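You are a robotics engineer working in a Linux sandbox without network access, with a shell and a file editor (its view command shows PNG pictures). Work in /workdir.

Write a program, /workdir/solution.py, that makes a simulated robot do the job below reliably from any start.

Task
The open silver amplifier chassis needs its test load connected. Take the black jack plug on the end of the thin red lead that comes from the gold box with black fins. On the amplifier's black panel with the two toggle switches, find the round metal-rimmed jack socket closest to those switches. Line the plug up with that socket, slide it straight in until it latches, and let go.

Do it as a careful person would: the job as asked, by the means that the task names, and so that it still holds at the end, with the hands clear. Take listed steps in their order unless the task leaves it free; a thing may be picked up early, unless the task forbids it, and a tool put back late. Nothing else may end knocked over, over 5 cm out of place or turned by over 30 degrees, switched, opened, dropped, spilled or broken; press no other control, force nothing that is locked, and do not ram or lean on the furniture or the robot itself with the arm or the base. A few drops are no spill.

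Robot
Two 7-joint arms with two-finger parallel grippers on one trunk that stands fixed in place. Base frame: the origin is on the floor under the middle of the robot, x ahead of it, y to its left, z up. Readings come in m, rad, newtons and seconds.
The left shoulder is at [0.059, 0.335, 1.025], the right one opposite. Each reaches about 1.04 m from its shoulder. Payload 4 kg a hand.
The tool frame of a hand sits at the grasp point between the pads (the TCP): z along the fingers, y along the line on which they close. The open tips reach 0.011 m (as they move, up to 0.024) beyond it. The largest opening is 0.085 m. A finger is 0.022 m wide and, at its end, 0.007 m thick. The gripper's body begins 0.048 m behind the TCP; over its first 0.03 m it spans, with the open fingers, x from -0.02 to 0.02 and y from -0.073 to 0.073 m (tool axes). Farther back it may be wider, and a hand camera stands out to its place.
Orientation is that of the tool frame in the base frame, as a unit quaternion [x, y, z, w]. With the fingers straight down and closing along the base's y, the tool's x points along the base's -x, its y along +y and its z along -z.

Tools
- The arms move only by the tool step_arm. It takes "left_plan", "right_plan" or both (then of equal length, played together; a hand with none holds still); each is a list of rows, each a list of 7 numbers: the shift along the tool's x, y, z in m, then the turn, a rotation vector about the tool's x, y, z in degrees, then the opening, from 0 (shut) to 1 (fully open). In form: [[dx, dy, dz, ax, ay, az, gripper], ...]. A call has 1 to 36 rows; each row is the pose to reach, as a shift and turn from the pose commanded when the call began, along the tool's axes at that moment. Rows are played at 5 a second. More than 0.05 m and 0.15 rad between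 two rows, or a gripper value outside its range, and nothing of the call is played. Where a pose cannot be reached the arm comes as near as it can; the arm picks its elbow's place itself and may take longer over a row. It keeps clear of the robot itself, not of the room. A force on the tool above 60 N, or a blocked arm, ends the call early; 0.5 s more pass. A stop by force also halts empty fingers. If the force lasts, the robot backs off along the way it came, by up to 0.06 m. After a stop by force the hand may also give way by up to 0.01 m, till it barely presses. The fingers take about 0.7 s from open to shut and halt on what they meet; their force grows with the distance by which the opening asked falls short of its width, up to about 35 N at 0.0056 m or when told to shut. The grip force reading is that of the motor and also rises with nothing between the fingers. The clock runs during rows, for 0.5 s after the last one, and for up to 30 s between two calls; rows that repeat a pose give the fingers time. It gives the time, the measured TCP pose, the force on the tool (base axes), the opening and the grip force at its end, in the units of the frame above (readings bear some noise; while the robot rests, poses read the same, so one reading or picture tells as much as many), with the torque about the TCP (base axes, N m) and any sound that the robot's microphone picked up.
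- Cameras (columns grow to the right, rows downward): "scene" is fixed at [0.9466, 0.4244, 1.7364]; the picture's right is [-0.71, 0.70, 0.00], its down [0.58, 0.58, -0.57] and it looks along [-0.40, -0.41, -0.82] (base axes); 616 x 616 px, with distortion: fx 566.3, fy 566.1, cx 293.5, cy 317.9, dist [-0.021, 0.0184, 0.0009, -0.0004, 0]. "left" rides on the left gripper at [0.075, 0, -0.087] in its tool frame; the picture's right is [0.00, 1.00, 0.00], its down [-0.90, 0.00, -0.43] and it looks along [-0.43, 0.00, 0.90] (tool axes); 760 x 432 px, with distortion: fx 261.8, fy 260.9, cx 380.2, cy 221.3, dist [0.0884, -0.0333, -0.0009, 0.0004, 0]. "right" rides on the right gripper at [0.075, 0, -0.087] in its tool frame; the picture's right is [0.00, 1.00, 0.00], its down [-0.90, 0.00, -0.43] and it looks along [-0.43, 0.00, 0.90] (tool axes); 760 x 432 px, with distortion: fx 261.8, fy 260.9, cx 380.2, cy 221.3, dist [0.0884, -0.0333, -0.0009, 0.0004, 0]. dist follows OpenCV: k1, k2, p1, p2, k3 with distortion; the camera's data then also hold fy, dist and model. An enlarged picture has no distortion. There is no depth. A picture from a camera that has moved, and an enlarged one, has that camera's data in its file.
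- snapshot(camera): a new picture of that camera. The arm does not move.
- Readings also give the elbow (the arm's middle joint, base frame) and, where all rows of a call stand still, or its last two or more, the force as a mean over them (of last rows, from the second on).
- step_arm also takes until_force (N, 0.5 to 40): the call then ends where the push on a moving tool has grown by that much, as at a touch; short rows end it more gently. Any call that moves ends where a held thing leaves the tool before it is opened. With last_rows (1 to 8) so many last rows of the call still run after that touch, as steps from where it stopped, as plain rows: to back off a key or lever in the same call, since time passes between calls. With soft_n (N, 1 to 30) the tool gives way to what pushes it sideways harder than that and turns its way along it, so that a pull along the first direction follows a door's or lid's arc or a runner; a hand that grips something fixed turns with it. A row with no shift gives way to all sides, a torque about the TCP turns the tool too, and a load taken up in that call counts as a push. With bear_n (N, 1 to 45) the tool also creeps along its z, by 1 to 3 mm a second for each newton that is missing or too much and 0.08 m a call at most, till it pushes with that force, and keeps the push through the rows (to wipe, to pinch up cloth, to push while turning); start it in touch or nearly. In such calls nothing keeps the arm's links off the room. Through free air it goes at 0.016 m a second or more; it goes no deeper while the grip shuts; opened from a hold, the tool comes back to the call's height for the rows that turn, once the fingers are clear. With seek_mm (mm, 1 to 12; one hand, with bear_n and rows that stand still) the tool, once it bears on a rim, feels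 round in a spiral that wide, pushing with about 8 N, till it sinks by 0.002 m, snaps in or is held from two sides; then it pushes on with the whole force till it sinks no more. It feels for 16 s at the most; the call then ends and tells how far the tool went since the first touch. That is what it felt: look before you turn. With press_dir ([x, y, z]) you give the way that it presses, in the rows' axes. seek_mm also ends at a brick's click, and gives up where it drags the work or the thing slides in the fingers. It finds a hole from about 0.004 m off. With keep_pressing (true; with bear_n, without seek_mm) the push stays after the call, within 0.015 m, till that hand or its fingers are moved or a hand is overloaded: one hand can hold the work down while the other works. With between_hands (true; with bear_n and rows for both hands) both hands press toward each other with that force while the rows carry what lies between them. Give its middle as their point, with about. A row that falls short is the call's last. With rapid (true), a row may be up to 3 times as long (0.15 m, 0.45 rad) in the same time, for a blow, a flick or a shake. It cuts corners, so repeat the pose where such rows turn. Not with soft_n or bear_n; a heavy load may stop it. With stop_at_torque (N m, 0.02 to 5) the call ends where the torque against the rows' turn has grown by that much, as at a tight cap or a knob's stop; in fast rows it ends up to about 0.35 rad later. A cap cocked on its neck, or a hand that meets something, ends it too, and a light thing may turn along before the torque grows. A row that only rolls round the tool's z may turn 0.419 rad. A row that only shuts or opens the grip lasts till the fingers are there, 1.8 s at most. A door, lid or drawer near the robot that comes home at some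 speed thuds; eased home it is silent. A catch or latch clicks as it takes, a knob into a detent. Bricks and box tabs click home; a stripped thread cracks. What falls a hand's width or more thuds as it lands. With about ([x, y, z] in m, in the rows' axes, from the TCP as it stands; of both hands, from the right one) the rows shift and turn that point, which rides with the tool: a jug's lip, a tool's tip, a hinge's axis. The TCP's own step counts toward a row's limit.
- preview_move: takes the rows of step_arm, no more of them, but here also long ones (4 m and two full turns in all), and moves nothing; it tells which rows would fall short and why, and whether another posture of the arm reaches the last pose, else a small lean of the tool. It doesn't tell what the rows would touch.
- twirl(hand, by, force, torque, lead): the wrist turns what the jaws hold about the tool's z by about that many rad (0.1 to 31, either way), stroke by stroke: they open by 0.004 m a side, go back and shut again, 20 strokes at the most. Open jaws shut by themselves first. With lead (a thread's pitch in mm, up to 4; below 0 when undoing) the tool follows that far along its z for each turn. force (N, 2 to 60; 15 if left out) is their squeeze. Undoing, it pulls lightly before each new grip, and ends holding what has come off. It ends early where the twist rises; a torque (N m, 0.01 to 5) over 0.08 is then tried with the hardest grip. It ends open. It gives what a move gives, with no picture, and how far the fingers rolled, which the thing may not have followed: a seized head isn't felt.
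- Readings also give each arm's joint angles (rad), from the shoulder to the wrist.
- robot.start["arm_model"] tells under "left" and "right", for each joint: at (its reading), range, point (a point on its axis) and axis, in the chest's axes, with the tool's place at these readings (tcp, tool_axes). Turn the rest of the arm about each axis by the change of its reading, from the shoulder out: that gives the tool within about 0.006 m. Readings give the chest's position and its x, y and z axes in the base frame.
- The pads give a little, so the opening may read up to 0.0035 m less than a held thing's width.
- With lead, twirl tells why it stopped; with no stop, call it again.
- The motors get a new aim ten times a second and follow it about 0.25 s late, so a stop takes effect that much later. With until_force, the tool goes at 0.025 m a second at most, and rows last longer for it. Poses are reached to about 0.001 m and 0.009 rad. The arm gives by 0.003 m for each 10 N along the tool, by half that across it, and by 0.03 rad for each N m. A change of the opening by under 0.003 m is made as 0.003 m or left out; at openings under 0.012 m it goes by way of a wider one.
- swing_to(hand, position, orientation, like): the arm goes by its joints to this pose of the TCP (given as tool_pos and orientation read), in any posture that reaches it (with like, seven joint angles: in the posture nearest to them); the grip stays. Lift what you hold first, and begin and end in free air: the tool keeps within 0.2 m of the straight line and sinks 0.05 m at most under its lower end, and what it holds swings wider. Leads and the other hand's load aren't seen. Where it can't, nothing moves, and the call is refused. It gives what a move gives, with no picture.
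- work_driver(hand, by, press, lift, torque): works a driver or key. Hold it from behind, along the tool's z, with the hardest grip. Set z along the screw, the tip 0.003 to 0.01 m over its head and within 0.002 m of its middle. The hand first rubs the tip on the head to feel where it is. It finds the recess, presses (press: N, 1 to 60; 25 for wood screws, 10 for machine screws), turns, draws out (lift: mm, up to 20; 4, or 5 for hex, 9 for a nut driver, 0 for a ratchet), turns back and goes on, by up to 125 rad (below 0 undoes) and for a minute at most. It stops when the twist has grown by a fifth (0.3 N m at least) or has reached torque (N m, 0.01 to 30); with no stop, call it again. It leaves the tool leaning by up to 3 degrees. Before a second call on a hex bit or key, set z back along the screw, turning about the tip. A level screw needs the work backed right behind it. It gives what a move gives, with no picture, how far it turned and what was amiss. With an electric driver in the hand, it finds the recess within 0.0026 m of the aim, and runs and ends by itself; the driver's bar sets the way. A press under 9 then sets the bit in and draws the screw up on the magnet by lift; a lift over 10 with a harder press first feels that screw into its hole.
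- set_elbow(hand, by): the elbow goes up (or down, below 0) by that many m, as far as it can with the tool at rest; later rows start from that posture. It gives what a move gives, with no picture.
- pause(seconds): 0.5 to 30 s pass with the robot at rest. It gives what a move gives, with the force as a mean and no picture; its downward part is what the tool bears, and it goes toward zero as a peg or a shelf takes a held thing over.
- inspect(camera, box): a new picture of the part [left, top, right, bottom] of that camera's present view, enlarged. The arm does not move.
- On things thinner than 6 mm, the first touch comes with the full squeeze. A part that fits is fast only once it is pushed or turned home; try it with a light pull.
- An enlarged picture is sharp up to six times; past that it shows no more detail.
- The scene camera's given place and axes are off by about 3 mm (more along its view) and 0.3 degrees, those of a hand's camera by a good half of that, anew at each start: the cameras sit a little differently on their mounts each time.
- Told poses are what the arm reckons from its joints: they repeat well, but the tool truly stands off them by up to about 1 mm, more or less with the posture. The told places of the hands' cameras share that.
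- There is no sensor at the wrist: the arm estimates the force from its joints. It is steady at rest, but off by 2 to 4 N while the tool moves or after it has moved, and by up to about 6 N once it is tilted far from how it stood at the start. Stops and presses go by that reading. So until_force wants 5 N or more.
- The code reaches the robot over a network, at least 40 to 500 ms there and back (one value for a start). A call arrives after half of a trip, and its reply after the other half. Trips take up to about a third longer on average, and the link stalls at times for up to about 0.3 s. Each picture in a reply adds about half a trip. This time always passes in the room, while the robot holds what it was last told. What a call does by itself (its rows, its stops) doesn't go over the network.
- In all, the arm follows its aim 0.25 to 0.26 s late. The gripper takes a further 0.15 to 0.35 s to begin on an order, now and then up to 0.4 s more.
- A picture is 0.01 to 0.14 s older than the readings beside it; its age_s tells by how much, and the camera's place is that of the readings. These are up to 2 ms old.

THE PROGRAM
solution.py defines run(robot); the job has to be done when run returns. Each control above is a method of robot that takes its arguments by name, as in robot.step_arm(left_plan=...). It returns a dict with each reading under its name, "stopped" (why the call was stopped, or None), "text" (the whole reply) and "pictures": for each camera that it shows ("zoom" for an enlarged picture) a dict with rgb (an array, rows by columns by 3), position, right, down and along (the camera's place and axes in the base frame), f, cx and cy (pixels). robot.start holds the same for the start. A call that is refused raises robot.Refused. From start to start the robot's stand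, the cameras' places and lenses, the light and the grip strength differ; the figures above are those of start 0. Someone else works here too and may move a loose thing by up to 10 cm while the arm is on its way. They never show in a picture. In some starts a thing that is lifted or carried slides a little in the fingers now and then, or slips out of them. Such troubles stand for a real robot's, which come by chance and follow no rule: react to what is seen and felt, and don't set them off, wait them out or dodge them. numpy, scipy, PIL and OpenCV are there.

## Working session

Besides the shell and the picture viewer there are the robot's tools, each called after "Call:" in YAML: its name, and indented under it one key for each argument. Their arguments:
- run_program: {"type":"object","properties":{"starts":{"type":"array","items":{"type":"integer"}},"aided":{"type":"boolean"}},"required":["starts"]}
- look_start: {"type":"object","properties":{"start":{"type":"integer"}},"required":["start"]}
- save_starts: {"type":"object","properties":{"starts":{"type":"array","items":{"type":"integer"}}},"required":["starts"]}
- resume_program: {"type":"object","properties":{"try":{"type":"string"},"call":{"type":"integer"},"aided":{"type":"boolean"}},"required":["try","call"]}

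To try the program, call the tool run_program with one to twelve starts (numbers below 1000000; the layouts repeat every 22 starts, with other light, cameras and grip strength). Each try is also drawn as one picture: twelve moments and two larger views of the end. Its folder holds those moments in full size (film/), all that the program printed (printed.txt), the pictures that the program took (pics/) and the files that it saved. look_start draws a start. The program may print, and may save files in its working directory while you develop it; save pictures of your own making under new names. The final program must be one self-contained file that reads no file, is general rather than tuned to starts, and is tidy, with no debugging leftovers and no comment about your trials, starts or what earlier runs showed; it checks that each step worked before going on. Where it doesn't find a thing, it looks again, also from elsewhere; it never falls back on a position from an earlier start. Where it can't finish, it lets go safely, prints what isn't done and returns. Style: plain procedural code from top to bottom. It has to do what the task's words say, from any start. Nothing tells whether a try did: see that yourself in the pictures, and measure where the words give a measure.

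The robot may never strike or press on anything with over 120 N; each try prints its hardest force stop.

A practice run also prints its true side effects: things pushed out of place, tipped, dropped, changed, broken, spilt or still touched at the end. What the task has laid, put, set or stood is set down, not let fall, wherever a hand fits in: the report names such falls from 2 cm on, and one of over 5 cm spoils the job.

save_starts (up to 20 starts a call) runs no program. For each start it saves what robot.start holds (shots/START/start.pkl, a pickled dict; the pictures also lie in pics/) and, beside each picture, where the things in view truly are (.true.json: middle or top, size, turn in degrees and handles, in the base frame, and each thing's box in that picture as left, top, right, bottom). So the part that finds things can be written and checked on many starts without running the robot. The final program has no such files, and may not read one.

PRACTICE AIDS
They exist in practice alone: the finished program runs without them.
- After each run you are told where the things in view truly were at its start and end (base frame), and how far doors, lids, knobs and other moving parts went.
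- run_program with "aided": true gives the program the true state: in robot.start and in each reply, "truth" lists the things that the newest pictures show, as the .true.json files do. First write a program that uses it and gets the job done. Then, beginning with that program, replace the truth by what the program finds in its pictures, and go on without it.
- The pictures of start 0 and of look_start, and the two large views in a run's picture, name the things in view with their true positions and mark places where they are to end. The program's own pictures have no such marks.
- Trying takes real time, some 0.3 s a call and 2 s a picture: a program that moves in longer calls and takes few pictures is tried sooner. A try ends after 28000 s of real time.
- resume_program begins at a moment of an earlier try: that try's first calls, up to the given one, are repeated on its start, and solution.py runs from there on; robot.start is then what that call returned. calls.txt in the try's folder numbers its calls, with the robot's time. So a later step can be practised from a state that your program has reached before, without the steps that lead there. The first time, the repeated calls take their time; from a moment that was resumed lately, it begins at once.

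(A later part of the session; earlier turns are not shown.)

View /workdir/pics/m_scene0.png

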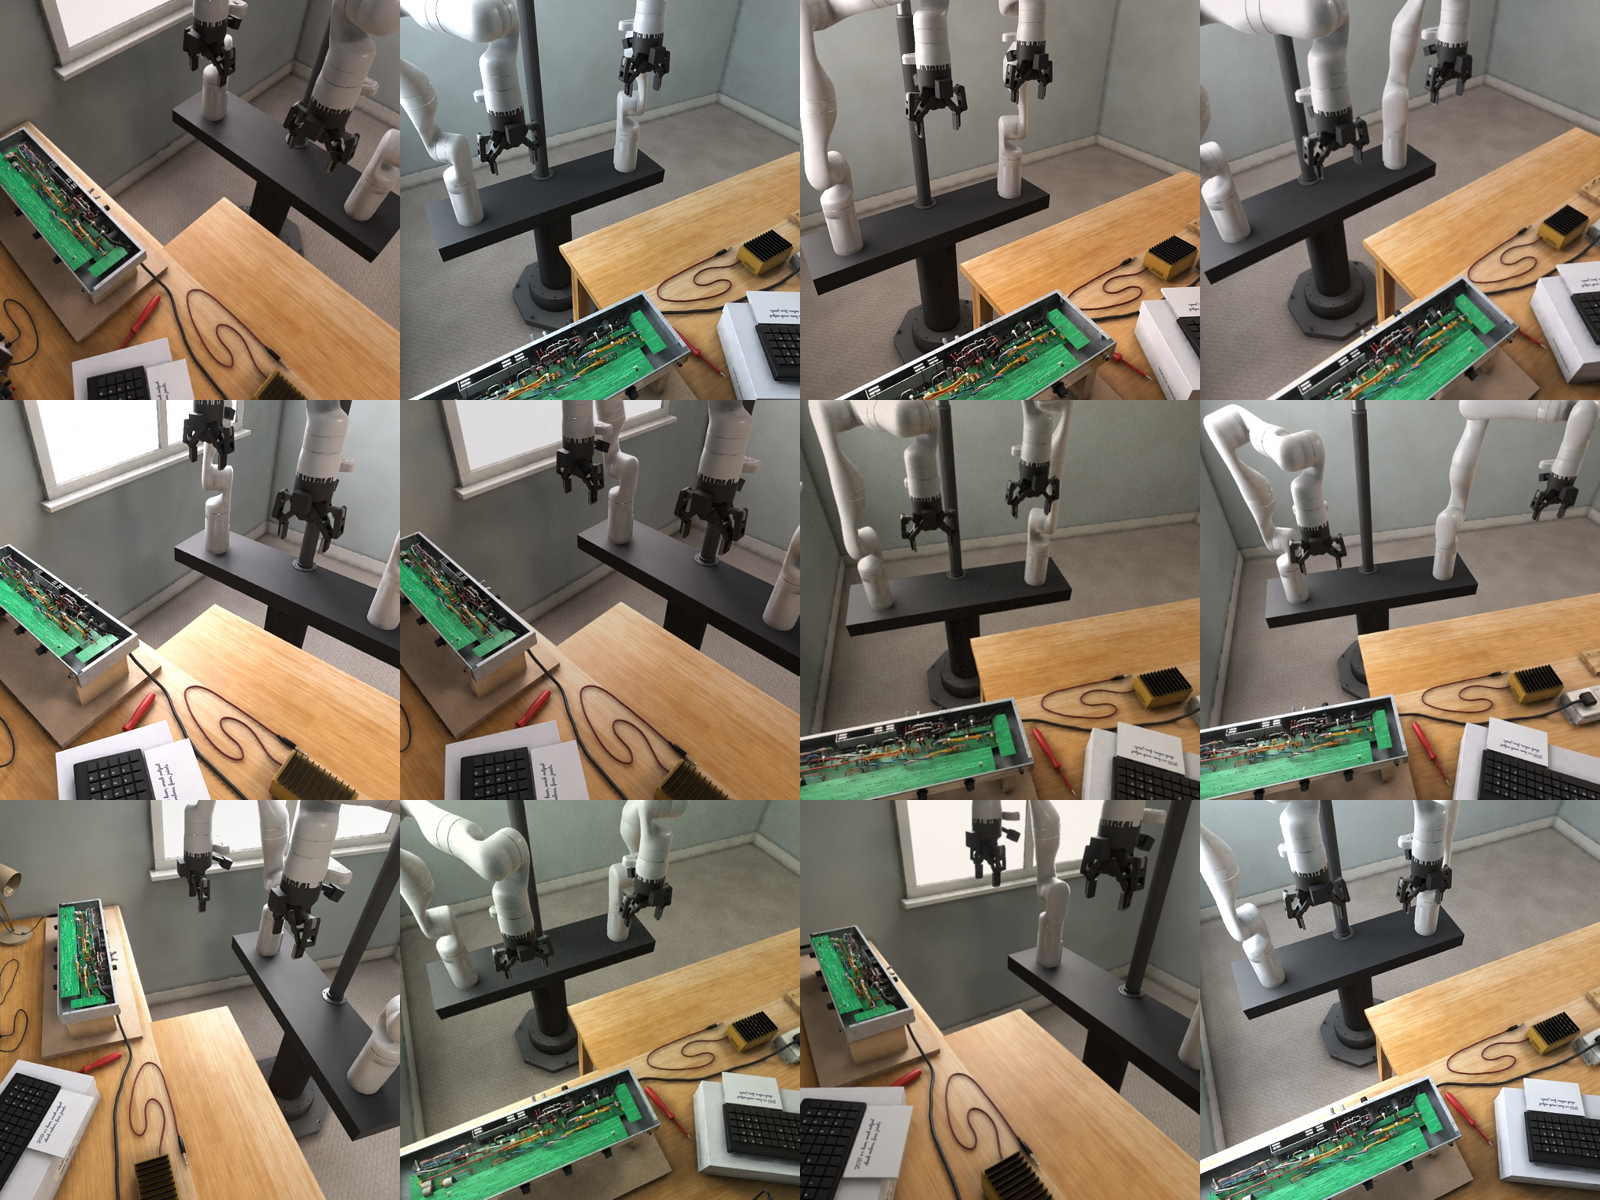

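View /workdir/pics/m_left0.png

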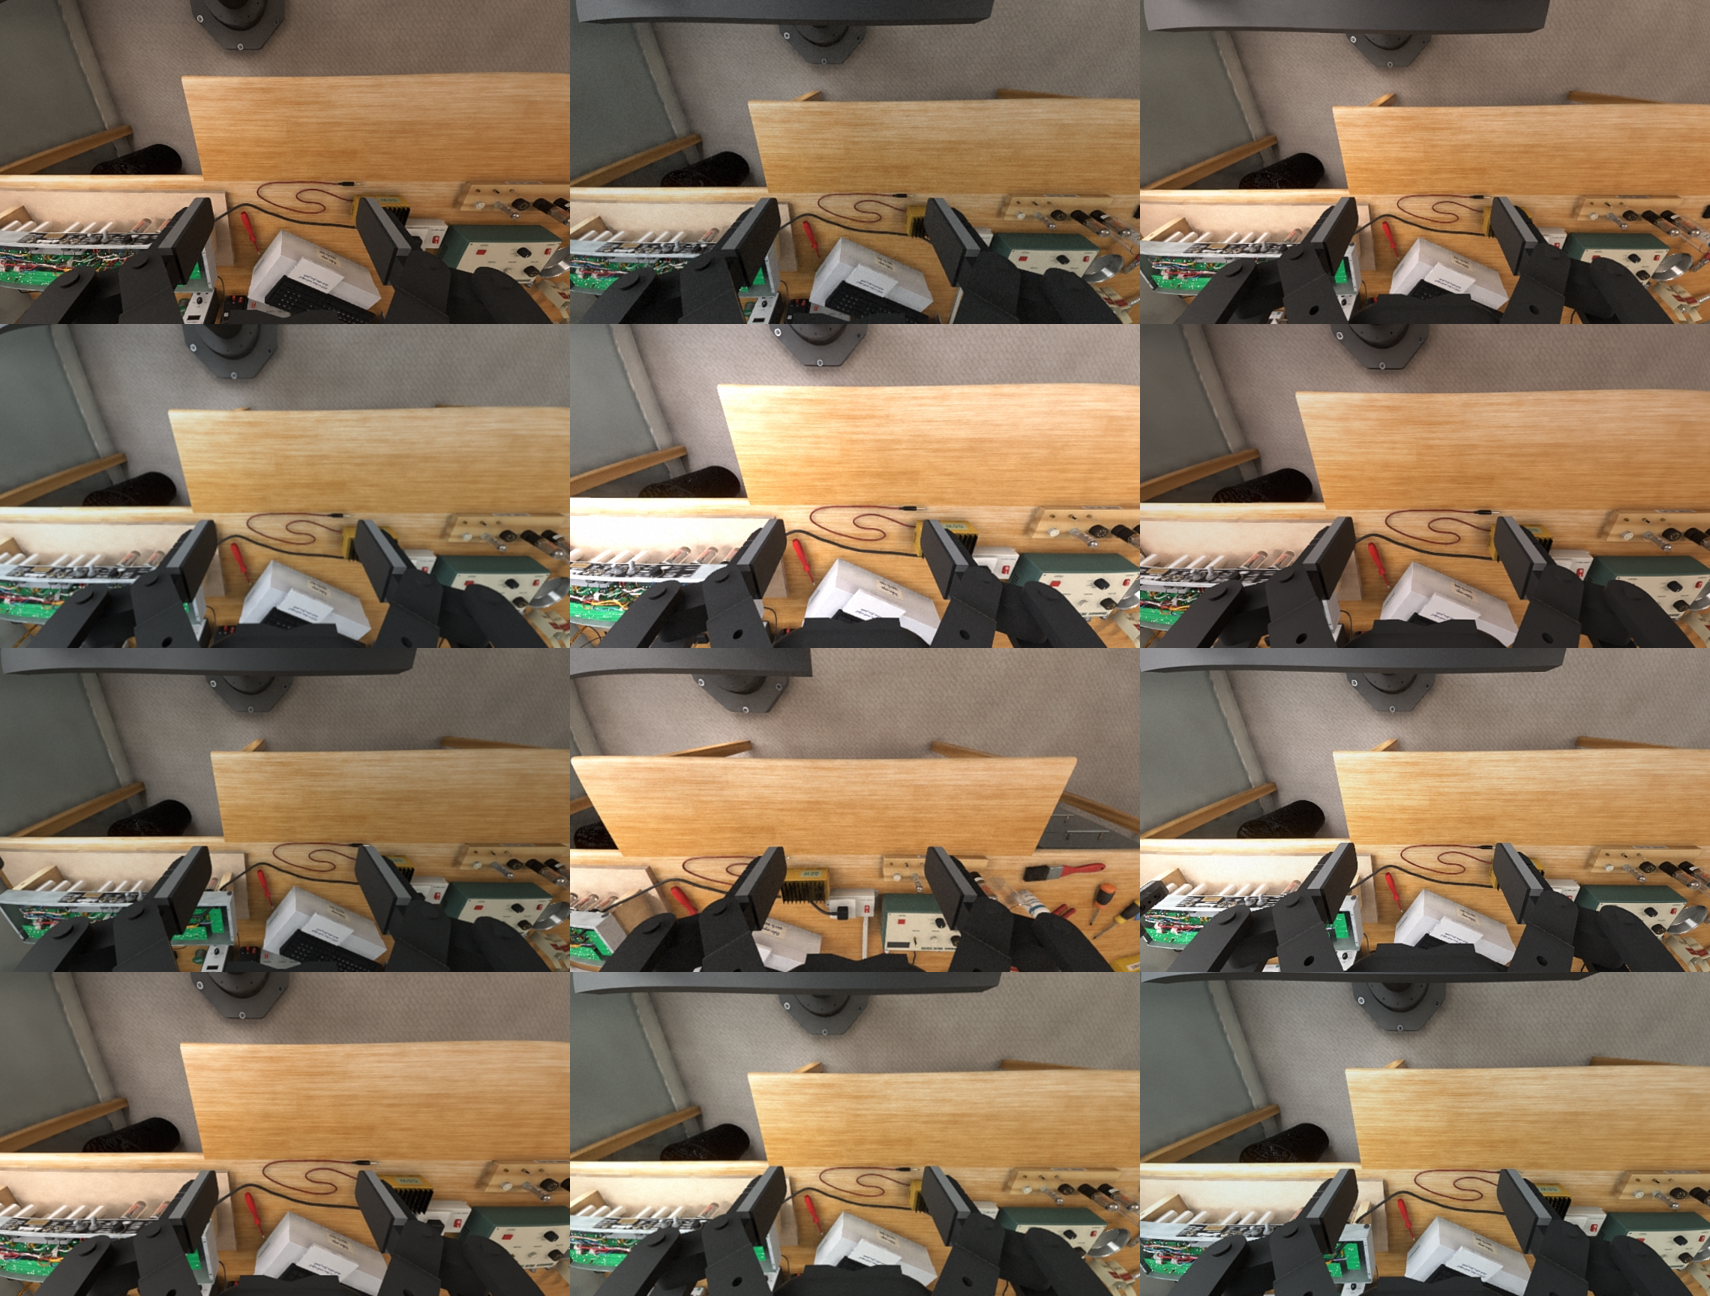

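```bash
cd /workdir; mkdir -p dev; cat > dev/lib.py <<'E'
import numpy as np, cv2, pickle
from scipy.spatial.transform import Rotation as Rot

def unit(v):
    v = np.asarray(v, float)
    return v / np.linalg.norm(v)

def pose(r, hand):
    return np.array(r[hand + "_tool_pos"], float), Rot.from_quat(r[hand + "_orientation"]).as_matrix()

def frame(z, xhint):
    z = unit(z); x = np.asarray(xhint, float); x = unit(x - z * (x @ z))
    return np.column_stack([x, np.cross(z, x), z])

CAM = np.array([0.075, 0, -0.087])
def cam_pose(eye, target, xhint):
    """tool pose that puts the hand camera at eye looking at target"""
    C = frame(np.subtract(target, eye), xhint)
    R = C @ Rot.from_euler('y', 25.45, degrees=True).as_matrix()
    return np.asarray(eye) - R @ CAM, R

def rows_to(p0, R0, p1, R1, grip, step=0.04, turn=0.12):
    d = R0.T @ (np.asarray(p1) - p0); w = Rot.from_matrix(R0.T @ R1).as_rotvec()
    n = int(max(1, np.ceil(np.linalg.norm(d) / step), np.ceil(np.linalg.norm(w) / turn)))
    return [[*(d * k / n), *np.degrees(w * k / n), grip] for k in range(1, n + 1)]

def move(robot, r, hand, p, R, grip, step=0.04, turn=0.12, **kw):
    while True:
        rows = rows_to(*pose(r, hand), p, R, grip, step, turn)
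        r = robot.step_arm(**{hand + "_plan": [[float(v) for v in q] for q in rows[:36]]}, **kw)
        if len(rows) <= 36 or r["stopped"]: break
    q, Q = pose(r, hand)
    print(hand, 'move', np.round(p, 3), 'err', np.round(q - p, 4), round(Rot.from_matrix(Q.T @ R).magnitude(), 3), r['stopped'], r[hand+'_ft_force'], r[hand+'_opening'], r[hand+'_joint angles'], list(r['pictures']))
    return r

def project(pic, P):
    d = np.atleast_2d(P) - pic['position']
    c = np.stack([d @ pic['right'], d @ pic['down'], d @ pic['along']], -1)
    K = np.array([[pic['f'], 0, pic['cx']], [0, pic.get('fy', pic['f']), pic['cy']], [0, 0, 1.]])
    uv, _ = cv2.projectPoints(c.reshape(-1, 1, 3), np.zeros(3), np.zeros(3), K, np.array(pic.get('dist', np.zeros(5)), float))
    return uv.reshape(-1, 2)

def zoom(robot, pic, cam, P, w, h=None):
    u, v = project(pic, P)[0]; h = h or w
    return robot.inspect(camera=cam, box=[int(u - w / 2), int(v - h / 2), int(u + w / 2), int(v + h / 2)])
E
cat > dev/e1.py <<'E'
def run(robot):
    r = robot.start
    T = {t['name']: t for t in r['truth']}
    print(r['truth'])
    plug = np.array(T['speaker plug']['centre']); jack = np.array(T['internal speaker jack']['centre']) - [0.016, 0, 0]
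    p, R = cam_pose(jack + [-0.25, 0.03, 0.06], jack + [0, 0.03, 0], [0, 0, -1])
    r = move(robot, r, 'right', p, R, 1)
    print(r['text'])
    s = robot.snapshot(camera='right'); pic = s['pictures']['right']
    print(s['text'])
    z = zoom(robot, pic, 'right', jack + [0, 0.02, 0], 240, 130)
    print(z['text'], {k: (v if k != 'rgb' else v.shape) for k, v in z['pictures']['zoom'].items()})
    z = zoom(robot, pic, 'right', jack, 60)
    print(z['text'], {k: (v if k != 'rgb' else v.shape) for k, v in z['pictures']['zoom'].items()})
    p, R = cam_pose(plug + [-0.08, -0.05, 0.25], plug + [0, -0.05, 0], [-1, 0, 0])
    r = move(robot, r, 'left', p, R, 1)
    s = robot.snapshot(camera='left'); pic = s['pictures']['left']
    z = zoom(robot, pic, 'left', plug, 130)
    print(z['text'], {k: (v if k != 'rgb' else v.shape) for k, v in z['pictures']['zoom'].items()})
E
cat dev/lib.py dev/e1.py > solution.py
```

```text
(no output)
```

Call:
run_program:
  starts: [0]
  aided: true

```text
start 0: the program ran to its end; ended at 11 s after 7 calls; force stops 0; side effects: none; picture: runs/004_start0/film.png
truly, at the start (base frame, m): speaker plug middle [0.628, 0.43, 0.752], turned -177.0 degrees; internal speaker jack middle [0.714, -0.274, 0.896], turned -91.0 degrees; fuse cap middle [0.694, -0.15, 0.896], turned -91.0 degrees
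truly, at the end (base frame, m): speaker plug middle [0.628, 0.43, 0.752], turned -177.0 degrees; internal speaker jack middle [0.714, -0.274, 0.896], turned -91.0 degrees; amplifier standby switch middle [0.688, -0.234, 0.892], turned to 18.0 degrees (shut -18.0, open 18.0); amplifier power switch middle [0.689, -0.207, 0.886], turned to -18.0 degrees (shut -18.0, open 18.0); fuse cap middle [0.694, -0.15, 0.896], turned -91.0 degrees; speaker lead middle [0.674, 0.285, 0.748]; right power valve retainer middle [0.72, -0.174, 0.857], turned to -0.0 degrees (shut 0.0, open 14.0); dummy load middle [0.708, 0.51, 0.781], turned -90.0 degrees; valve shield middle [0.732, -0.268, 0.836], turned -91.0 degrees; valve shield middle [0.731, -0.313, 0.836], turned -91.0 degrees; power valve middle [0.734, -0.183, 0.831], turned -91.0 degrees; amplifier cord middle [0.761, 0.272, 0.768]; left power valve retainer middle [0.722, -0.104, 0.857], turned to -0.0 degrees (shut 0.0, open 14.0); valve shield middle [0.73, -0.358, 0.836], turned -91.0 degrees; amplifier chassis middle [0.786, -0.281, 0.858], turned -91.0 degrees; power valve middle [0.736, -0.113, 0.831], turned -91.0 degrees
truly, parts that move: amplifier standby switch turns from -18 (shut) to 18 (open) degrees: 18 at the start, 18 to 18 on the way, 18 at the end; amplifier power switch turns from -18 (shut) to 18 (open) degrees: -18 at the start, -18 to -18 on the way, -18 at the end; bass knob turns from -140 (shut) to 140 (open) degrees: -50 at the start, -50 to -50 on the way, -50 at the end; treble knob turns from -140 (shut) to 140 (open) degrees: -50 at the start, -50 to -50 on the way, -50 at the end; right power valve retainer turns from 0 (shut) to 14 (open) degrees: -0 at the start, -0 to -0 on the way,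 -0 at the end; left power valve retainer turns from 0 (shut) to 14 (open) degrees: -0 at the start, -0 to -0 on the way, -0 at the end; rectifier retainer turns from 0 (shut) to 14 (open) degrees: -0 at the start, -0 to -0 on the way, -0 at the end
[{'name': 'speaker plug', 'centre': [0.628, 0.43, 0.752], 'size': [0.013, 0.013, 0.07], 'yaw': -177.0, 'tilt': 90, 'foot_top_z': [0.745, 0.758]}, {'name': 'internal speaker jack', 'centre': [0.714, -0.274, 0.896], 'size': [0.016, 0.016, 0.033], 'yaw': -91.0, 'tilt': 90, 'foot_top_z': [0.888, 0.904]}, {'name': 'fuse cap', 'centre': [0.694, -0.15, 0.896], 'size': [0.016, 0.016, 0.009], 'yaw': -91.0, 'tilt': 90, 'foot_top_z': [0.888, 0.904]}]
right move [ 0.563 -0.244  0.96 ] err [ 0.0003  0.     -0.0006] 0.008 None [0.9, -1.3, 1.5] 0.0851 [0.304, 0.291, -0.007, 2.33, 2.515, 0.415, 0.387] []
clock: 5.4
left_tool_pos: [0.3974, 0.2316, 1.1809]
left_orientation: [0.0, 1.0, 0.0, 0.0]
left_ft_force: [0.8, 0.4, -0.2]
left_torque: [-0.07, 0.08, 0.12]
left_opening: 0.0851
left_grip_force: 0.0
left_joint angles: [-0.26, 0.136, -0.644, 1.309, 0.082, 1.723, 2.773]
left_elbow: [0.1101, 0.3498, 1.4419]
right_tool_pos: [0.5631, -0.244, 0.959]
right_orientation: [-0.002, 0.904, 0.001, 0.428]
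right_ft_force: [0.9, -1.3, 1.5]
right_torque: [0.04, 0.07, 0.14]
right_opening: 0.0851
right_grip_force: 0.1
right_joint angles: [0.304, 0.291, -0.007, 2.33, 2.515, 0.415, 0.387]
right_elbow: [0.1771, -0.299, 1.428]
right joints allow a turn about the tool's z of: [4.538, -3.142]
chest position: [0.0001, 0.0001, 1.0249]
chest axes: [[1.0, 0.0, -0.0001], [0.0, 1.0, 0.0001], [0.0001, -0.0001, 1.0]]
taken
3.22 times; it has an f, cx and cy of its own {'position': array([ 0.4473, -0.2437,  0.9564]), 'right': array([-3.3e-03,  1.0e+00,  1.0e-04]), 'down': array([2.39e-01, 7.00e-04, 9.71e-01]), 'along': array([ 0.971 ,  0.0033, -0.239 ]), 'f': 842.9, 'cx': 414.6, 'cy': 214.6, 'age_s': 0.042, 'rgb': (434, 760, 3)}
7.22 times; it has an f, cx and cy of its own {'position': array([ 0.4473, -0.2437,  0.9564]), 'right': array([-3.3e-03,  1.0e+00,  1.0e-04]), 'down': array([2.389e-01, 7.000e-04, 9.711e-01]), 'along': array([ 0.9711,  0.0033, -0.2389]), 'f': 1891.1, 'cx': 611.6, 'cy': 212.1, 'age_s': 0.048, 'rgb': (434, 760, 3)}
left move [0.611 0.38  0.906] err [ 0.0005  0.0003 -0.0005] 0.005 None [-0.1, -0.3, 1.7] 0.0851 [-0.304, 0.848, -0.476, 1.112, 0.349, 1.398, 3.005] []
3.35 times; it has an f, cx and cy of its own {'position': array([0.5479, 0.3799, 1.0028]), 'right': array([ 1.8e-03,  1.0e+00, -6.0e-04]), 'down': array([ 0.9525, -0.0015,  0.3045]), 'along': array([ 0.3045, -0.0011, -0.9525]), 'f': 876.2, 'cx': 216.2, 'cy': 217.8, 'age_s': 0.044, 'rgb': (434, 760, 3)}
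```

```bash
cd /workdir; ls -R runs/004_start0; cat runs/004_start0/calls.txt | cut -c1-200
```

```text
runs/004_start0:
calls.txt
film
film.png
pics
printed.txt
solution.py

runs/004_start0/film:
00_0s.png
01_0s.png
02_0s.png
03_5s.png
04_5s.png
05_5s.png
06_5s.png
07_5s.png
08_5s.png
09_11s.png
10_11s.png
11_11s.png

runs/004_start0/pics:
000_left.json
000_left.png
000_right.json
000_right.png
000_scene.json
000_scene.png
003_right.json
003_right.png
004_zoom.json
004_zoom.png
005_zoom.json
005_zoom.png
007_left.json
007_left.png
008_zoom.json
008_zoom.png
1 5.4 s step_arm
2 5.7 s snapshot
3 6.2 s inspect
4 6.6 s inspect
5 9.5 s step_arm
6 9.8 s snapshot
7 10.3 s inspect
```

View /workdir/runs/004_start0/pics/003_right.png

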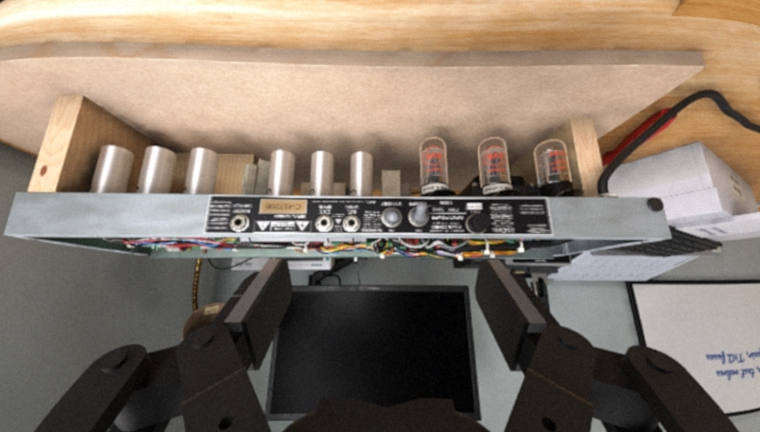

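View /workdir/runs/004_start0/pics/004_zoom.png

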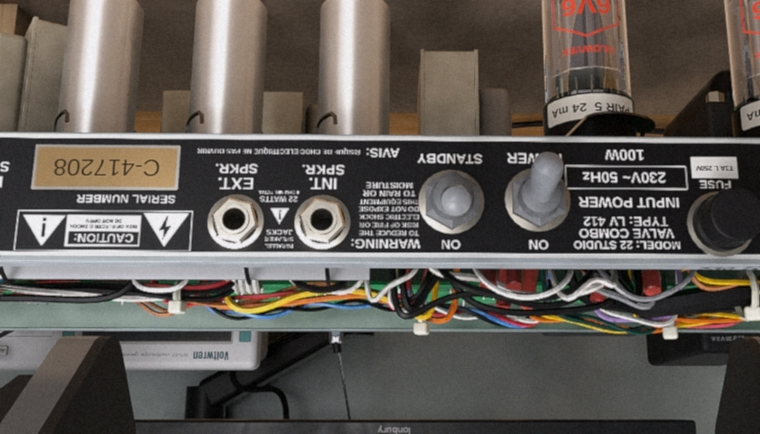

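View /workdir/runs/004_start0/pics/005_zoom.png

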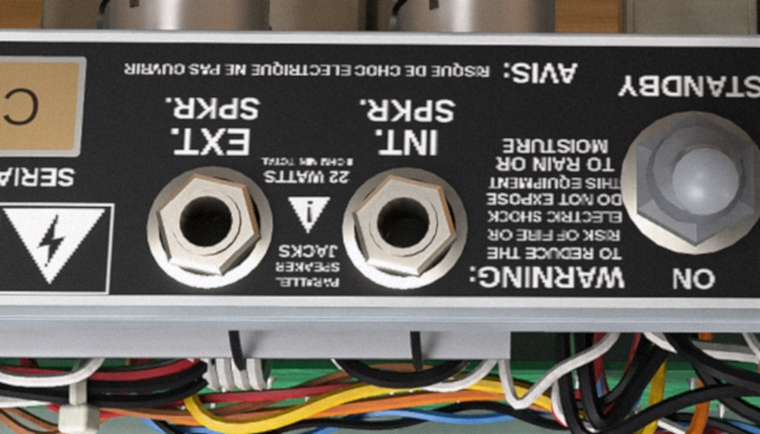

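View /workdir/runs/004_start0/pics/007_left.png

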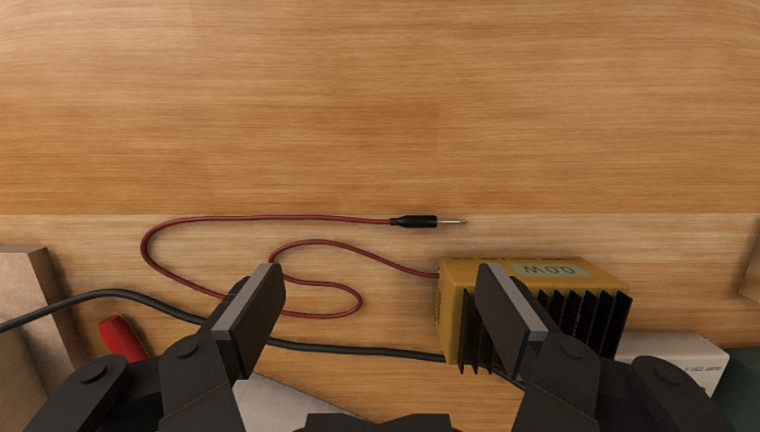

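View /workdir/runs/004_start0/pics/008_zoom.png

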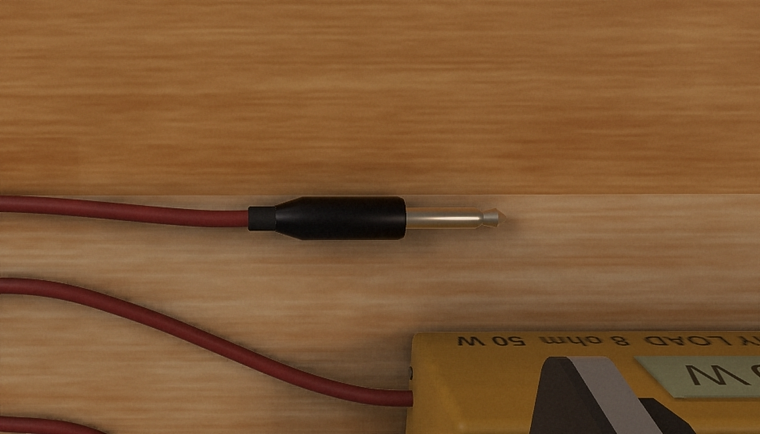

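View /workdir/runs/004_start0/film.png

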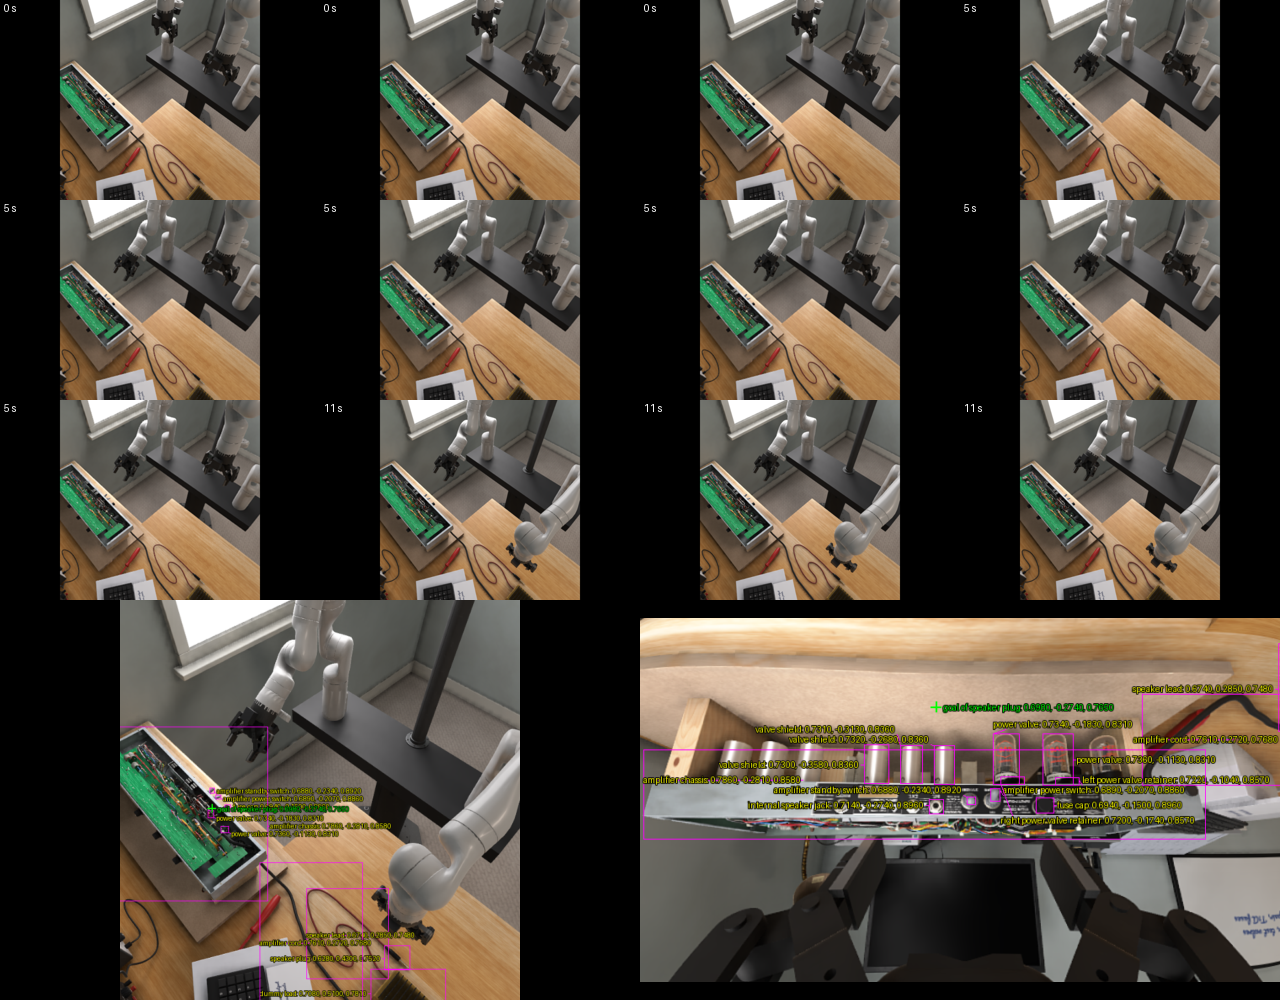

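```bash
cd /workdir; cat > dev/ik.py <<'E'
import sys; sys.path.insert(0,'dev')
from lib import *
from scipy.optimize import least_squares
S=pickle.load(open('shots/0/start.pkl','rb'))
def fk(m,q,chest=np.array([0,0,1.0248])):
    R=np.eye(3); t=np.zeros(3); pts=[]
    for a,p,ax,qq in zip(m['at'],m['point'],m['axis'],q):
        p=np.array(p); pts.append(R@p+t+chest)
        Q=Rot.from_rotvec(unit(ax)*(qq-a)).as_matrix()
        t=t+R@(p-Q@p); R=R@Q
    return R@m['tcp']+t+chest, R@np.array(m['tool_axes']).T, np.array(pts)
def ik(hand,p,R,q0):
    m=S['arm_model'][hand]; rg=np.array(m['range'])
    def f(q):
        a,A,_=fk(m,q); return np.r_[a-p,0.3*Rot.from_matrix(A.T@R).as_rotvec(),0.001*(q-q0)]
    s=least_squares(f,np.clip(q0,rg[:,0]+1e-3,rg[:,1]-1e-3),bounds=(rg[:,0],rg[:,1]))
    return s.x,np.linalg.norm(s.fun[:6]),fk(m,s.x)[2]
def hold(a,t,r):
    a=unit(a); up=unit(np.array([0,0,1.])-a*a[2]); side=np.cross(up,a)
    n=up*np.cos(r)+side*np.sin(r)
    return frame(a*np.sin(t)-n*np.cos(t), a*np.cos(t)+n*np.sin(t))
if __name__=='__main__':
  np.set_printoptions(precision=2,suppress=True,linewidth=200)
  for t in (30,40,50):
   for r in (45,60):
    for dy in (0,-0.1):
      print('t',t,'r',r,'dy',dy)
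      q=np.array([-0.3,0.85,-0.3,1.1,0.35,1.4,-1.7])
      T=np.radians(t)
      for P,a,rr in (([0.628,0.42+dy,0.765],[0,1,0],0),([0.55,0.3+dy,0.85],[1,1,0],0),([0.55,0.15+dy,0.85],[1,0,0],0),([0.6,-0.05+dy,0.9],[1,0,0],r),([0.62,-0.274+dy,0.9],[1,0,0],r),([0.665,-0.274+dy,0.9],[1,0,0],r)):
        q,e,pts=ik('left',np.array(P),hold(a,T,np.radians(rr)),q)
        print('  ',P,q,round(e,4),'elbow',pts[3],'wrist',pts[5])
E
python3 dev/ik.py
```

```text
t 30 r 45 dy 0
   [0.628, 0.42, 0.765] [ 0.07  0.99 -0.08  1.37  0.73  0.99 -2.16] 0.0 elbow [0.41 0.31 1.26] wrist [0.63 0.27 1.03]
   [0.55, 0.3, 0.85] [ 0.19  0.59 -0.22  1.96  1.1   0.68 -2.06] 0.0 elbow [0.29 0.29 1.38] wrist [0.44 0.19 1.12]
   [0.55, 0.15, 0.85] [ 0.25  0.57 -0.34  2.04  1.43  0.42 -1.8 ] 0.0 elbow [0.28 0.28 1.38] wrist [0.4  0.15 1.12]
   [0.6, -0.05, 0.9] [ 0.39  0.67 -0.1   1.9   0.81 -0.4  -1.56] 0.0 elbow [0.31 0.24 1.35] wrist [0.45 0.14 1.09]
   [0.62, -0.274, 0.9] [ 0.73  0.92 -0.13  1.32  0.7   0.   -1.67] 0.0 elbow [0.31 0.11 1.28] wrist [ 0.47 -0.08  1.09]
   [0.665, -0.274, 0.9] [ 0.59  1.01 -0.33  1.16  0.73  0.12 -1.54] 0.0 elbow [0.36 0.14 1.25] wrist [ 0.51 -0.08  1.09]
t 30 r 45 dy -0.1
   [0.628, 0.31999999999999995, 0.765] [ 0.23  1.03 -0.11  1.28  0.67  1.11 -2.25] 0.0 elbow [0.41 0.25 1.24] wrist [0.63 0.17 1.03]
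   [0.55, 0.19999999999999998, 0.85] [ 0.38  0.66 -0.27  1.81  0.99  0.85 -2.11] 0.0 elbow [0.3  0.24 1.36] wrist [0.44 0.09 1.12]
   [0.55, 0.04999999999999999, 0.85] [ 0.42  0.67 -0.4   1.85  1.25  0.6  -1.75] 0.0 elbow [0.3  0.23 1.36] wrist [0.4  0.05 1.12]
   [0.6, -0.15000000000000002, 0.9] [ 0.63  0.75 -0.02  1.72  0.71 -0.28 -1.63] 0.0 elbow [0.29 0.17 1.33] wrist [0.45 0.04 1.09]
   [0.62, -0.374, 0.9] [ 0.82  1.09 -0.21  0.93  0.61  0.25 -1.57] 0.0 elbow [0.32 0.06 1.22] wrist [ 0.47 -0.18  1.09]
   [0.665, -0.374, 0.9] [ 0.74  1.19 -0.36  0.73  0.58  0.36 -1.39] 0.0 elbow [0.35 0.07 1.18] wrist [ 0.51 -0.18  1.09]
t 30 r 60 dy 0
   [0.628, 0.42, 0.765] [ 0.07  0.99 -0.08  1.37  0.73  0.99 -2.16] 0.0 elbow [0.41 0.31 1.26] wrist [0.63 0.27 1.03]
   [0.55, 0.3, 0.85] [ 0.19  0.59 -0.22  1.96  1.1   0.68 -2.06] 0.0 elbow [0.29 0.29 1.38] wrist [0.44 0.19 1.12]
   [0.55, 0.15, 0.85] [ 0.25  0.57 -0.34  2.04  1.43  0.42 -1.8 ] 0.0 elbow [0.28 0.28 1.38] wrist [0.4  0.15 1.12]
   [0.6, -0.05, 0.9] [ 0.19  0.8  -0.25  1.97  0.73 -0.71 -1.42] 0.0 elbow [0.36 0.28 1.32] wrist [0.45 0.18 1.03]
   [0.62, -0.274, 0.9] [ 0.65  0.96 -0.17  1.46  0.41 -0.4  -1.44] 0.0 elbow [0.34 0.13 1.27] wrist [ 0.47 -0.04  1.03]
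   [0.665, -0.274, 0.9] [ 0.54  1.03 -0.28  1.31  0.55 -0.29 -1.47] 0.0 elbow [0.37 0.15 1.24] wrist [ 0.51 -0.04  1.03]
t 30 r 60 dy -0.1
   [0.628, 0.31999999999999995, 0.765] [ 0.23  1.03 -0.11  1.28  0.67  1.11 -2.25] 0.0 elbow [0.41 0.25 1.24] wrist [0.63 0.17 1.03]
   [0.55, 0.19999999999999998, 0.85] [ 0.38  0.66 -0.27  1.81  0.99  0.85 -2.11] 0.0 elbow [0.3  0.24 1.36] wrist [0.44 0.09 1.12]
   [0.55, 0.04999999999999999, 0.85] [ 0.42  0.67 -0.4   1.85  1.25  0.6  -1.75] 0.0 elbow [0.3  0.23 1.36] wrist [0.4  0.05 1.12]
   [0.6, -0.15000000000000002, 0.9] [ 0.45  0.84 -0.18  1.82  0.54 -0.62 -1.43] 0.0 elbow [0.34 0.2  1.31] wrist [0.45 0.08 1.03]
   [0.62, -0.374, 0.9] [ 0.81  1.08 -0.1   1.13  0.36 -0.2  -1.51] 0.0 elbow [0.32 0.06 1.22] wrist [ 0.47 -0.14  1.03]
   [0.665, -0.374, 0.9] [ 0.7   1.17 -0.29  0.96  0.48 -0.08 -1.46] 0.0 elbow [0.36 0.09 1.19] wrist [ 0.51 -0.14  1.03]
t 40 r 45 dy 0
   [0.628, 0.42, 0.765] [ 0.18  1.05 -0.02  1.34  0.82  1.08 -2.29] 0.0 elbow [0.42 0.27 1.23] wrist [0.63 0.22 1.  ]
   [0.55, 0.3, 0.85] [ 0.33  0.63 -0.17  2.04  1.36  0.77 -2.42] 0.0 elbow [0.3  0.25 1.36] wrist [0.41 0.16 1.09]
   [0.55, 0.15, 0.85] [ 0.27  0.61 -0.38  2.18  2.02  0.61 -2.43] 0.0 elbow [0.29 0.27 1.37] wrist [0.35 0.15 1.09]
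   [0.6, -0.05, 0.9] [-0.07  0.98 -1.    1.99  2.59  0.71 -3.  ] 0.0 elbow [0.4  0.36 1.26] wrist [0.4  0.12 1.07]
   [0.62, -0.274, 0.9] [ 0.43  1.15 -0.94  1.37  2.18  0.72 -2.63] 0.0 elbow [0.41 0.18 1.2 ] wrist [ 0.42 -0.11  1.07]
   [0.665, -0.274, 0.9] [ 0.42  1.18 -0.93  1.24  2.09  0.62 -2.49] 0.0 elbow [0.42 0.18 1.19] wrist [ 0.47 -0.11  1.07]
t 40 r 45 dy -0.1
   [0.628, 0.31999999999999995, 0.765] [ 0.33  1.1  -0.05  1.22  0.74  1.22 -2.33] 0.0 elbow [0.42 0.21 1.22] wrist [0.63 0.12 1.  ]
   [0.55, 0.19999999999999998, 0.85] [ 0.52  0.71 -0.2   1.86  1.16  0.92 -2.36] 0.0 elbow [0.3  0.2  1.35] wrist [0.41 0.06 1.09]
   [0.55, 0.04999999999999999, 0.85] [ 0.55  0.67 -0.31  1.99  1.69  0.64 -2.26] 0.0 elbow [0.29 0.2  1.36] wrist [0.35 0.05 1.09]
   [0.6, -0.15000000000000002, 0.9] [ 0.21  0.99 -0.89  1.78  2.43  0.7  -2.97] 0.0 elbow [0.4  0.27 1.26] wrist [0.4  0.02 1.07]
   [0.62, -0.374, 0.9] [ 0.65  1.27 -0.95  0.97  1.98  0.71 -2.35] 0.0 elbow [0.38 0.09 1.15] wrist [ 0.42 -0.21  1.07]
   [0.665, -0.374, 0.9] [ 0.64  1.33 -0.99  0.81  1.89  0.66 -2.15] 0.0 elbow [0.39 0.09 1.13] wrist [ 0.47 -0.21  1.07]
t 40 r 60 dy 0
   [0.628, 0.42, 0.765] [ 0.18  1.05 -0.02  1.34  0.82  1.08 -2.29] 0.0 elbow [0.42 0.27 1.23] wrist [0.63 0.22 1.  ]
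   [0.55, 0.3, 0.85] [ 0.33  0.63 -0.17  2.04  1.36  0.77 -2.42] 0.0 elbow [0.3  0.25 1.36] wrist [0.41 0.16 1.09]
   [0.55, 0.15, 0.85] [ 0.27  0.61 -0.38  2.18  2.02  0.61 -2.43] 0.0 elbow [0.29 0.27 1.37] wrist [0.35 0.15 1.09]
   [0.6, -0.05, 0.9] [-0.25  1.28 -1.2   2.05  2.9   0.84 -3.05] 0.0 elbow [0.45 0.44 1.15] wrist [0.4  0.16 1.02]
   [0.62, -0.274, 0.9] [ 0.28  1.34 -1.17  1.49  2.66  0.81 -2.93] 0.0 elbow [0.45 0.22 1.13] wrist [ 0.42 -0.07  1.02]
   [0.665, -0.274, 0.9] [ 0.27  1.35 -1.15  1.36  2.63  0.68 -2.87] 0.0 elbow [0.46 0.23 1.12] wrist [ 0.47 -0.07  1.02]
t 40 r 60 dy -0.1
   [0.628, 0.31999999999999995, 0.765] [ 0.33  1.1  -0.05  1.22  0.74  1.22 -2.33] 0.0 elbow [0.42 0.21 1.22] wrist [0.63 0.12 1.  ]
   [0.55, 0.19999999999999998, 0.85] [ 0.52  0.71 -0.2   1.86  1.16  0.92 -2.36] 0.0 elbow [0.3  0.2  1.35] wrist [0.41 0.06 1.09]
   [0.55, 0.04999999999999999, 0.85] [ 0.55  0.67 -0.31  1.99  1.69  0.64 -2.26] 0.0 elbow [0.29 0.2  1.36] wrist [0.35 0.05 1.09]
   [0.6, -0.15000000000000002, 0.9] [ 0.01  1.29 -1.18  1.87  2.8   0.89 -3.05] 0.0 elbow [0.46 0.33 1.15] wrist [0.4  0.06 1.02]
   [0.62, -0.374, 0.9] [ 0.52  1.39 -1.15  1.14  2.53  0.73 -2.8 ] 0.0 elbow [0.42 0.13 1.11] wrist [ 0.42 -0.17  1.02]
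   [0.665, -0.374, 0.9] [ 0.52  1.41 -1.12  1.    2.45  0.6  -2.7 ] 0.0 elbow [0.42 0.13 1.1 ] wrist [ 0.47 -0.17  1.02]
t 50 r 45 dy 0
   [0.628, 0.42, 0.765] [ 0.27  1.13  0.03  1.3   0.89  1.18 -2.38] 0.0 elbow [0.43 0.23 1.2 ] wrist [0.63 0.18 0.96]
   [0.55, 0.3, 0.85] [ 0.43  0.72 -0.16  2.09  1.54  0.94 -2.69] 0.0 elbow [0.31 0.22 1.34] wrist [0.38 0.13 1.05]
   [0.55, 0.15, 0.85] [ 0.34  0.7  -0.37  2.3   2.29  0.9  -2.77] 0.0 elbow [0.31 0.25 1.35] wrist [0.31 0.15 1.05]
   [0.6, -0.05, 0.9] [ 0.03  1.05 -1.01  2.05  2.63  1.06 -3.05] 0.0 elbow [0.42 0.33 1.24] wrist [0.36 0.09 1.04]
   [0.62, -0.274, 0.9] [ 0.49  1.22 -1.    1.38  2.35  0.99 -2.74] 0.0 elbow [0.41 0.15 1.17] wrist [ 0.38 -0.13  1.04]
   [0.665, -0.274, 0.9] [ 0.47  1.25 -0.99  1.26  2.33  0.89 -2.65] 0.0 elbow [0.42 0.16 1.16] wrist [ 0.43 -0.13  1.04]
t 50 r 45 dy -0.1
   [0.628, 0.31999999999999995, 0.765] [ 0.41  1.19  0.01  1.14  0.8   1.34 -2.38] 0.0 elbow [0.42 0.18 1.18] wrist [0.63 0.08 0.96]
   [0.55, 0.19999999999999998, 0.85] [ 0.64  0.78 -0.15  1.88  1.3   1.04 -2.57] 0.0 elbow [0.3  0.16 1.32] wrist [0.38 0.03 1.05]
   [0.55, 0.04999999999999999, 0.85] [ 0.62  0.74 -0.31  2.09  1.99  0.86 -2.62] 0.0 elbow [0.29 0.17 1.34] wrist [0.31 0.05 1.05]
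   [0.6, -0.15000000000000002, 0.9] [ 0.3   1.05 -0.89  1.81  2.49  1.01 -3.05] 0.0 elbow [0.41 0.23 1.24] wrist [ 0.36 -0.01  1.04]
   [0.62, -0.374, 0.9] [ 0.73  1.31 -0.93  0.96  2.18  0.89 -2.55] 0.0 elbow [0.37 0.07 1.14] wrist [ 0.38 -0.23  1.04]
   [0.665, -0.374, 0.9] [ 0.72  1.35 -0.94  0.82  2.13  0.8  -2.42] 0.0 elbow [0.37 0.07 1.12] wrist [ 0.43 -0.23  1.04]
t 50 r 60 dy 0
   [0.628, 0.42, 0.765] [ 0.27  1.13  0.03  1.3   0.89  1.18 -2.38] 0.0 elbow [0.43 0.23 1.2 ] wrist [0.63 0.18 0.96]
   [0.55, 0.3, 0.85] [ 0.43  0.72 -0.16  2.09  1.54  0.94 -2.69] 0.0 elbow [0.31 0.22 1.34] wrist [0.38 0.13 1.05]
   [0.55, 0.15, 0.85] [ 0.34  0.7  -0.37  2.3   2.29  0.9  -2.77] 0.0 elbow [0.31 0.25 1.35] wrist [0.31 0.15 1.05]
   [0.6, -0.05, 0.9] [-0.13  1.36 -1.21  2.1   2.92  1.2  -3.05] 0.0 elbow [0.46 0.39 1.12] wrist [0.36 0.12 1.  ]
   [0.62, -0.274, 0.9] [ 0.36  1.43 -1.24  1.49  2.75  1.1  -2.92] 0.0 elbow [0.45 0.19 1.09] wrist [ 0.38 -0.1   1.  ]
   [0.665, -0.274, 0.9] [ 0.34  1.44 -1.23  1.37  2.74  0.97 -2.87] 0.0 elbow [0.46 0.2  1.09] wrist [ 0.43 -0.1   1.  ]
t 50 r 60 dy -0.1
   [0.628, 0.31999999999999995, 0.765] [ 0.41  1.19  0.01  1.14  0.8   1.34 -2.38] 0.0 elbow [0.42 0.18 1.18] wrist [0.63 0.08 0.96]
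   [0.55, 0.19999999999999998, 0.85] [ 0.64  0.78 -0.15  1.88  1.3   1.04 -2.57] 0.0 elbow [0.3  0.16 1.32] wrist [0.38 0.03 1.05]
   [0.55, 0.04999999999999999, 0.85] [ 0.62  0.74 -0.31  2.09  1.99  0.86 -2.62] 0.0 elbow [0.29 0.17 1.34] wrist [0.31 0.05 1.05]
   [0.6, -0.15000000000000002, 0.9] [ 0.11  1.36 -1.2   1.89  2.83  1.21 -3.05] 0.0 elbow [0.47 0.29 1.12] wrist [0.36 0.02 1.  ]
   [0.62, -0.374, 0.9] [ 0.6   1.46 -1.22  1.11  2.66  0.98 -2.83] 0.0 elbow [0.41 0.1  1.08] wrist [ 0.38 -0.2   1.  ]
   [0.665, -0.374, 0.9] [ 0.59  1.48 -1.22  0.97  2.63  0.85 -2.76] 0.0 elbow [0.41 0.1  1.07] wrist [ 0.43 -0.2   1.  ]
```

```bash
cd /workdir; cat >> dev/lib.py <<'E'

def hold(a, t, r):
    a = unit(a); up = unit(np.array([0, 0, 1.]) - a * a[2]); side = np.cross(up, a)
    n = up * np.cos(r) + side * np.sin(r)
    return frame(a * np.sin(t) - n * np.cos(t), a * np.cos(t) + n * np.sin(t))

def truth(robot, cam, name):
    s = robot.snapshot(camera=cam)
    for t in s.get('truth', []):
        if t['name'] == name: print('  truth', t); return s, t
    print('  truth: none'); return s, None
E
cat > dev/e2.py <<'E'
def run(robot):
    r = robot.start
    T = {t['name']: t for t in r['truth']}
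    plug = np.array(T['speaker plug']['centre']); jack = np.array(T['internal speaker jack']['centre'])
    ja = np.array([np.cos(np.radians(-1)), np.sin(np.radians(-1)), 0]); jack = jack - 0.0165 * ja
    t = np.radians(35)
    a = unit([np.cos(np.radians(93)), np.sin(np.radians(93)), 0])
    R = hold(a, t, 0)
    sh = plug + 0.008 * a
    p = sh - 0.026 * a; p[2] = 0.772
    r = robot.swing_to(hand='left', position=list(p + [0, 0, 0.12]), orientation=list(Rot.from_matrix(R).as_quat()), like=[0.1, 0.8, -0.1, 1.4, 0.75, 1.0, -2.2])
    print(r['text'])
    s, tt = truth(robot, 'left', 'speaker plug')
    plug = np.array(tt['centre']); a = unit([np.cos(np.radians(tt['yaw'] - 90)), np.sin(np.radians(tt['yaw'] - 90)), 0])
    R = hold(a, t, 0); sh = plug + 0.008 * a; p = sh - 0.026 * a; p[2] = 0.772
    r = move(robot, r, 'left', p + [0, 0, 0.02], R, 0.4)
    s, tt = truth(robot, 'left', 'speaker plug')
    r = move(robot, r, 'left', p + [0, 0, -0.006], R, 0.4, step=0.002, until_force=6)
    print(r['text'])
    r = move(robot, r, 'left', p, R, 0.4)
    r = robot.step_arm(left_plan=[[0, 0, 0, 0, 0, 0, 0]] * 3)
    print(r['text'])
    r = move(robot, r, 'left', p + [0, 0, 0.05], R, 0)
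    s, tt = truth(robot, 'left', 'speaker plug')
    zoom(robot, s['pictures']['left'], 'left', sh + [0, 0, 0.05] + 0.012 * a, 200, 150)
    loc = R.T @ (sh + 0.031 * a - p)
    def go(r, tip, a, roll, **kw):
        Q = hold(a, t, np.radians(roll)); return move(robot, r, 'left', np.asarray(tip) - Q @ loc, Q, 0, **kw)
    r = go(r, [0.62, jack[1] + 0.5, 0.82], [1, 0.6, 0], 0)
    r = go(r, [0.66, jack[1] + 0.3, 0.86], [1, 0, 0], 0)
    r = go(r, [0.655, jack[1] + 0.15, 0.89], [1, 0, 0], 20)
    r = go(r, jack - 0.03 * ja, ja, 40)
    s, tt = truth(robot, 'left', 'speaker plug')
    zoom(robot, s['pictures']['left'], 'left', jack - 0.03 * ja, 250, 190)
    p, Q = cam_pose(jack + [-0.12, -0.13, 0.11], jack - 0.03 * ja, [0, 0, -1])
    q, Q0 = pose(r, 'right')
    r = move(robot, r, 'right', [p[0], p[1], 1.1], Q, 1)
    r = move(robot, r, 'right', p, Q, 1)
    s, tt = truth(robot, 'right', 'speaker plug')
    zoom(robot, s['pictures']['right'], 'right', jack - 0.03 * ja, 180, 100)
    r = go(r, jack - 0.005 * ja, ja, 40)
    s, tt = truth(robot, 'right', 'speaker plug')
    zoom(robot, s['pictures']['right'], 'right', jack - 0.015 * ja, 130, 75)
    s, tt = truth(robot, 'left', 'speaker plug')
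    zoom(robot, s['pictures']['left'], 'left', jack - 0.015 * ja, 250, 150)
    r = go(r, jack + 0.04 * ja, ja, 40, step=0.002, until_force=10)
    print(r['text'])
    s, tt = truth(robot, 'right', 'speaker plug')
    zoom(robot, s['pictures']['right'], 'right', jack - 0.015 * ja, 130, 75)
E
cat dev/lib.py dev/e2.py > solution.py
```

```text
(no output)
```

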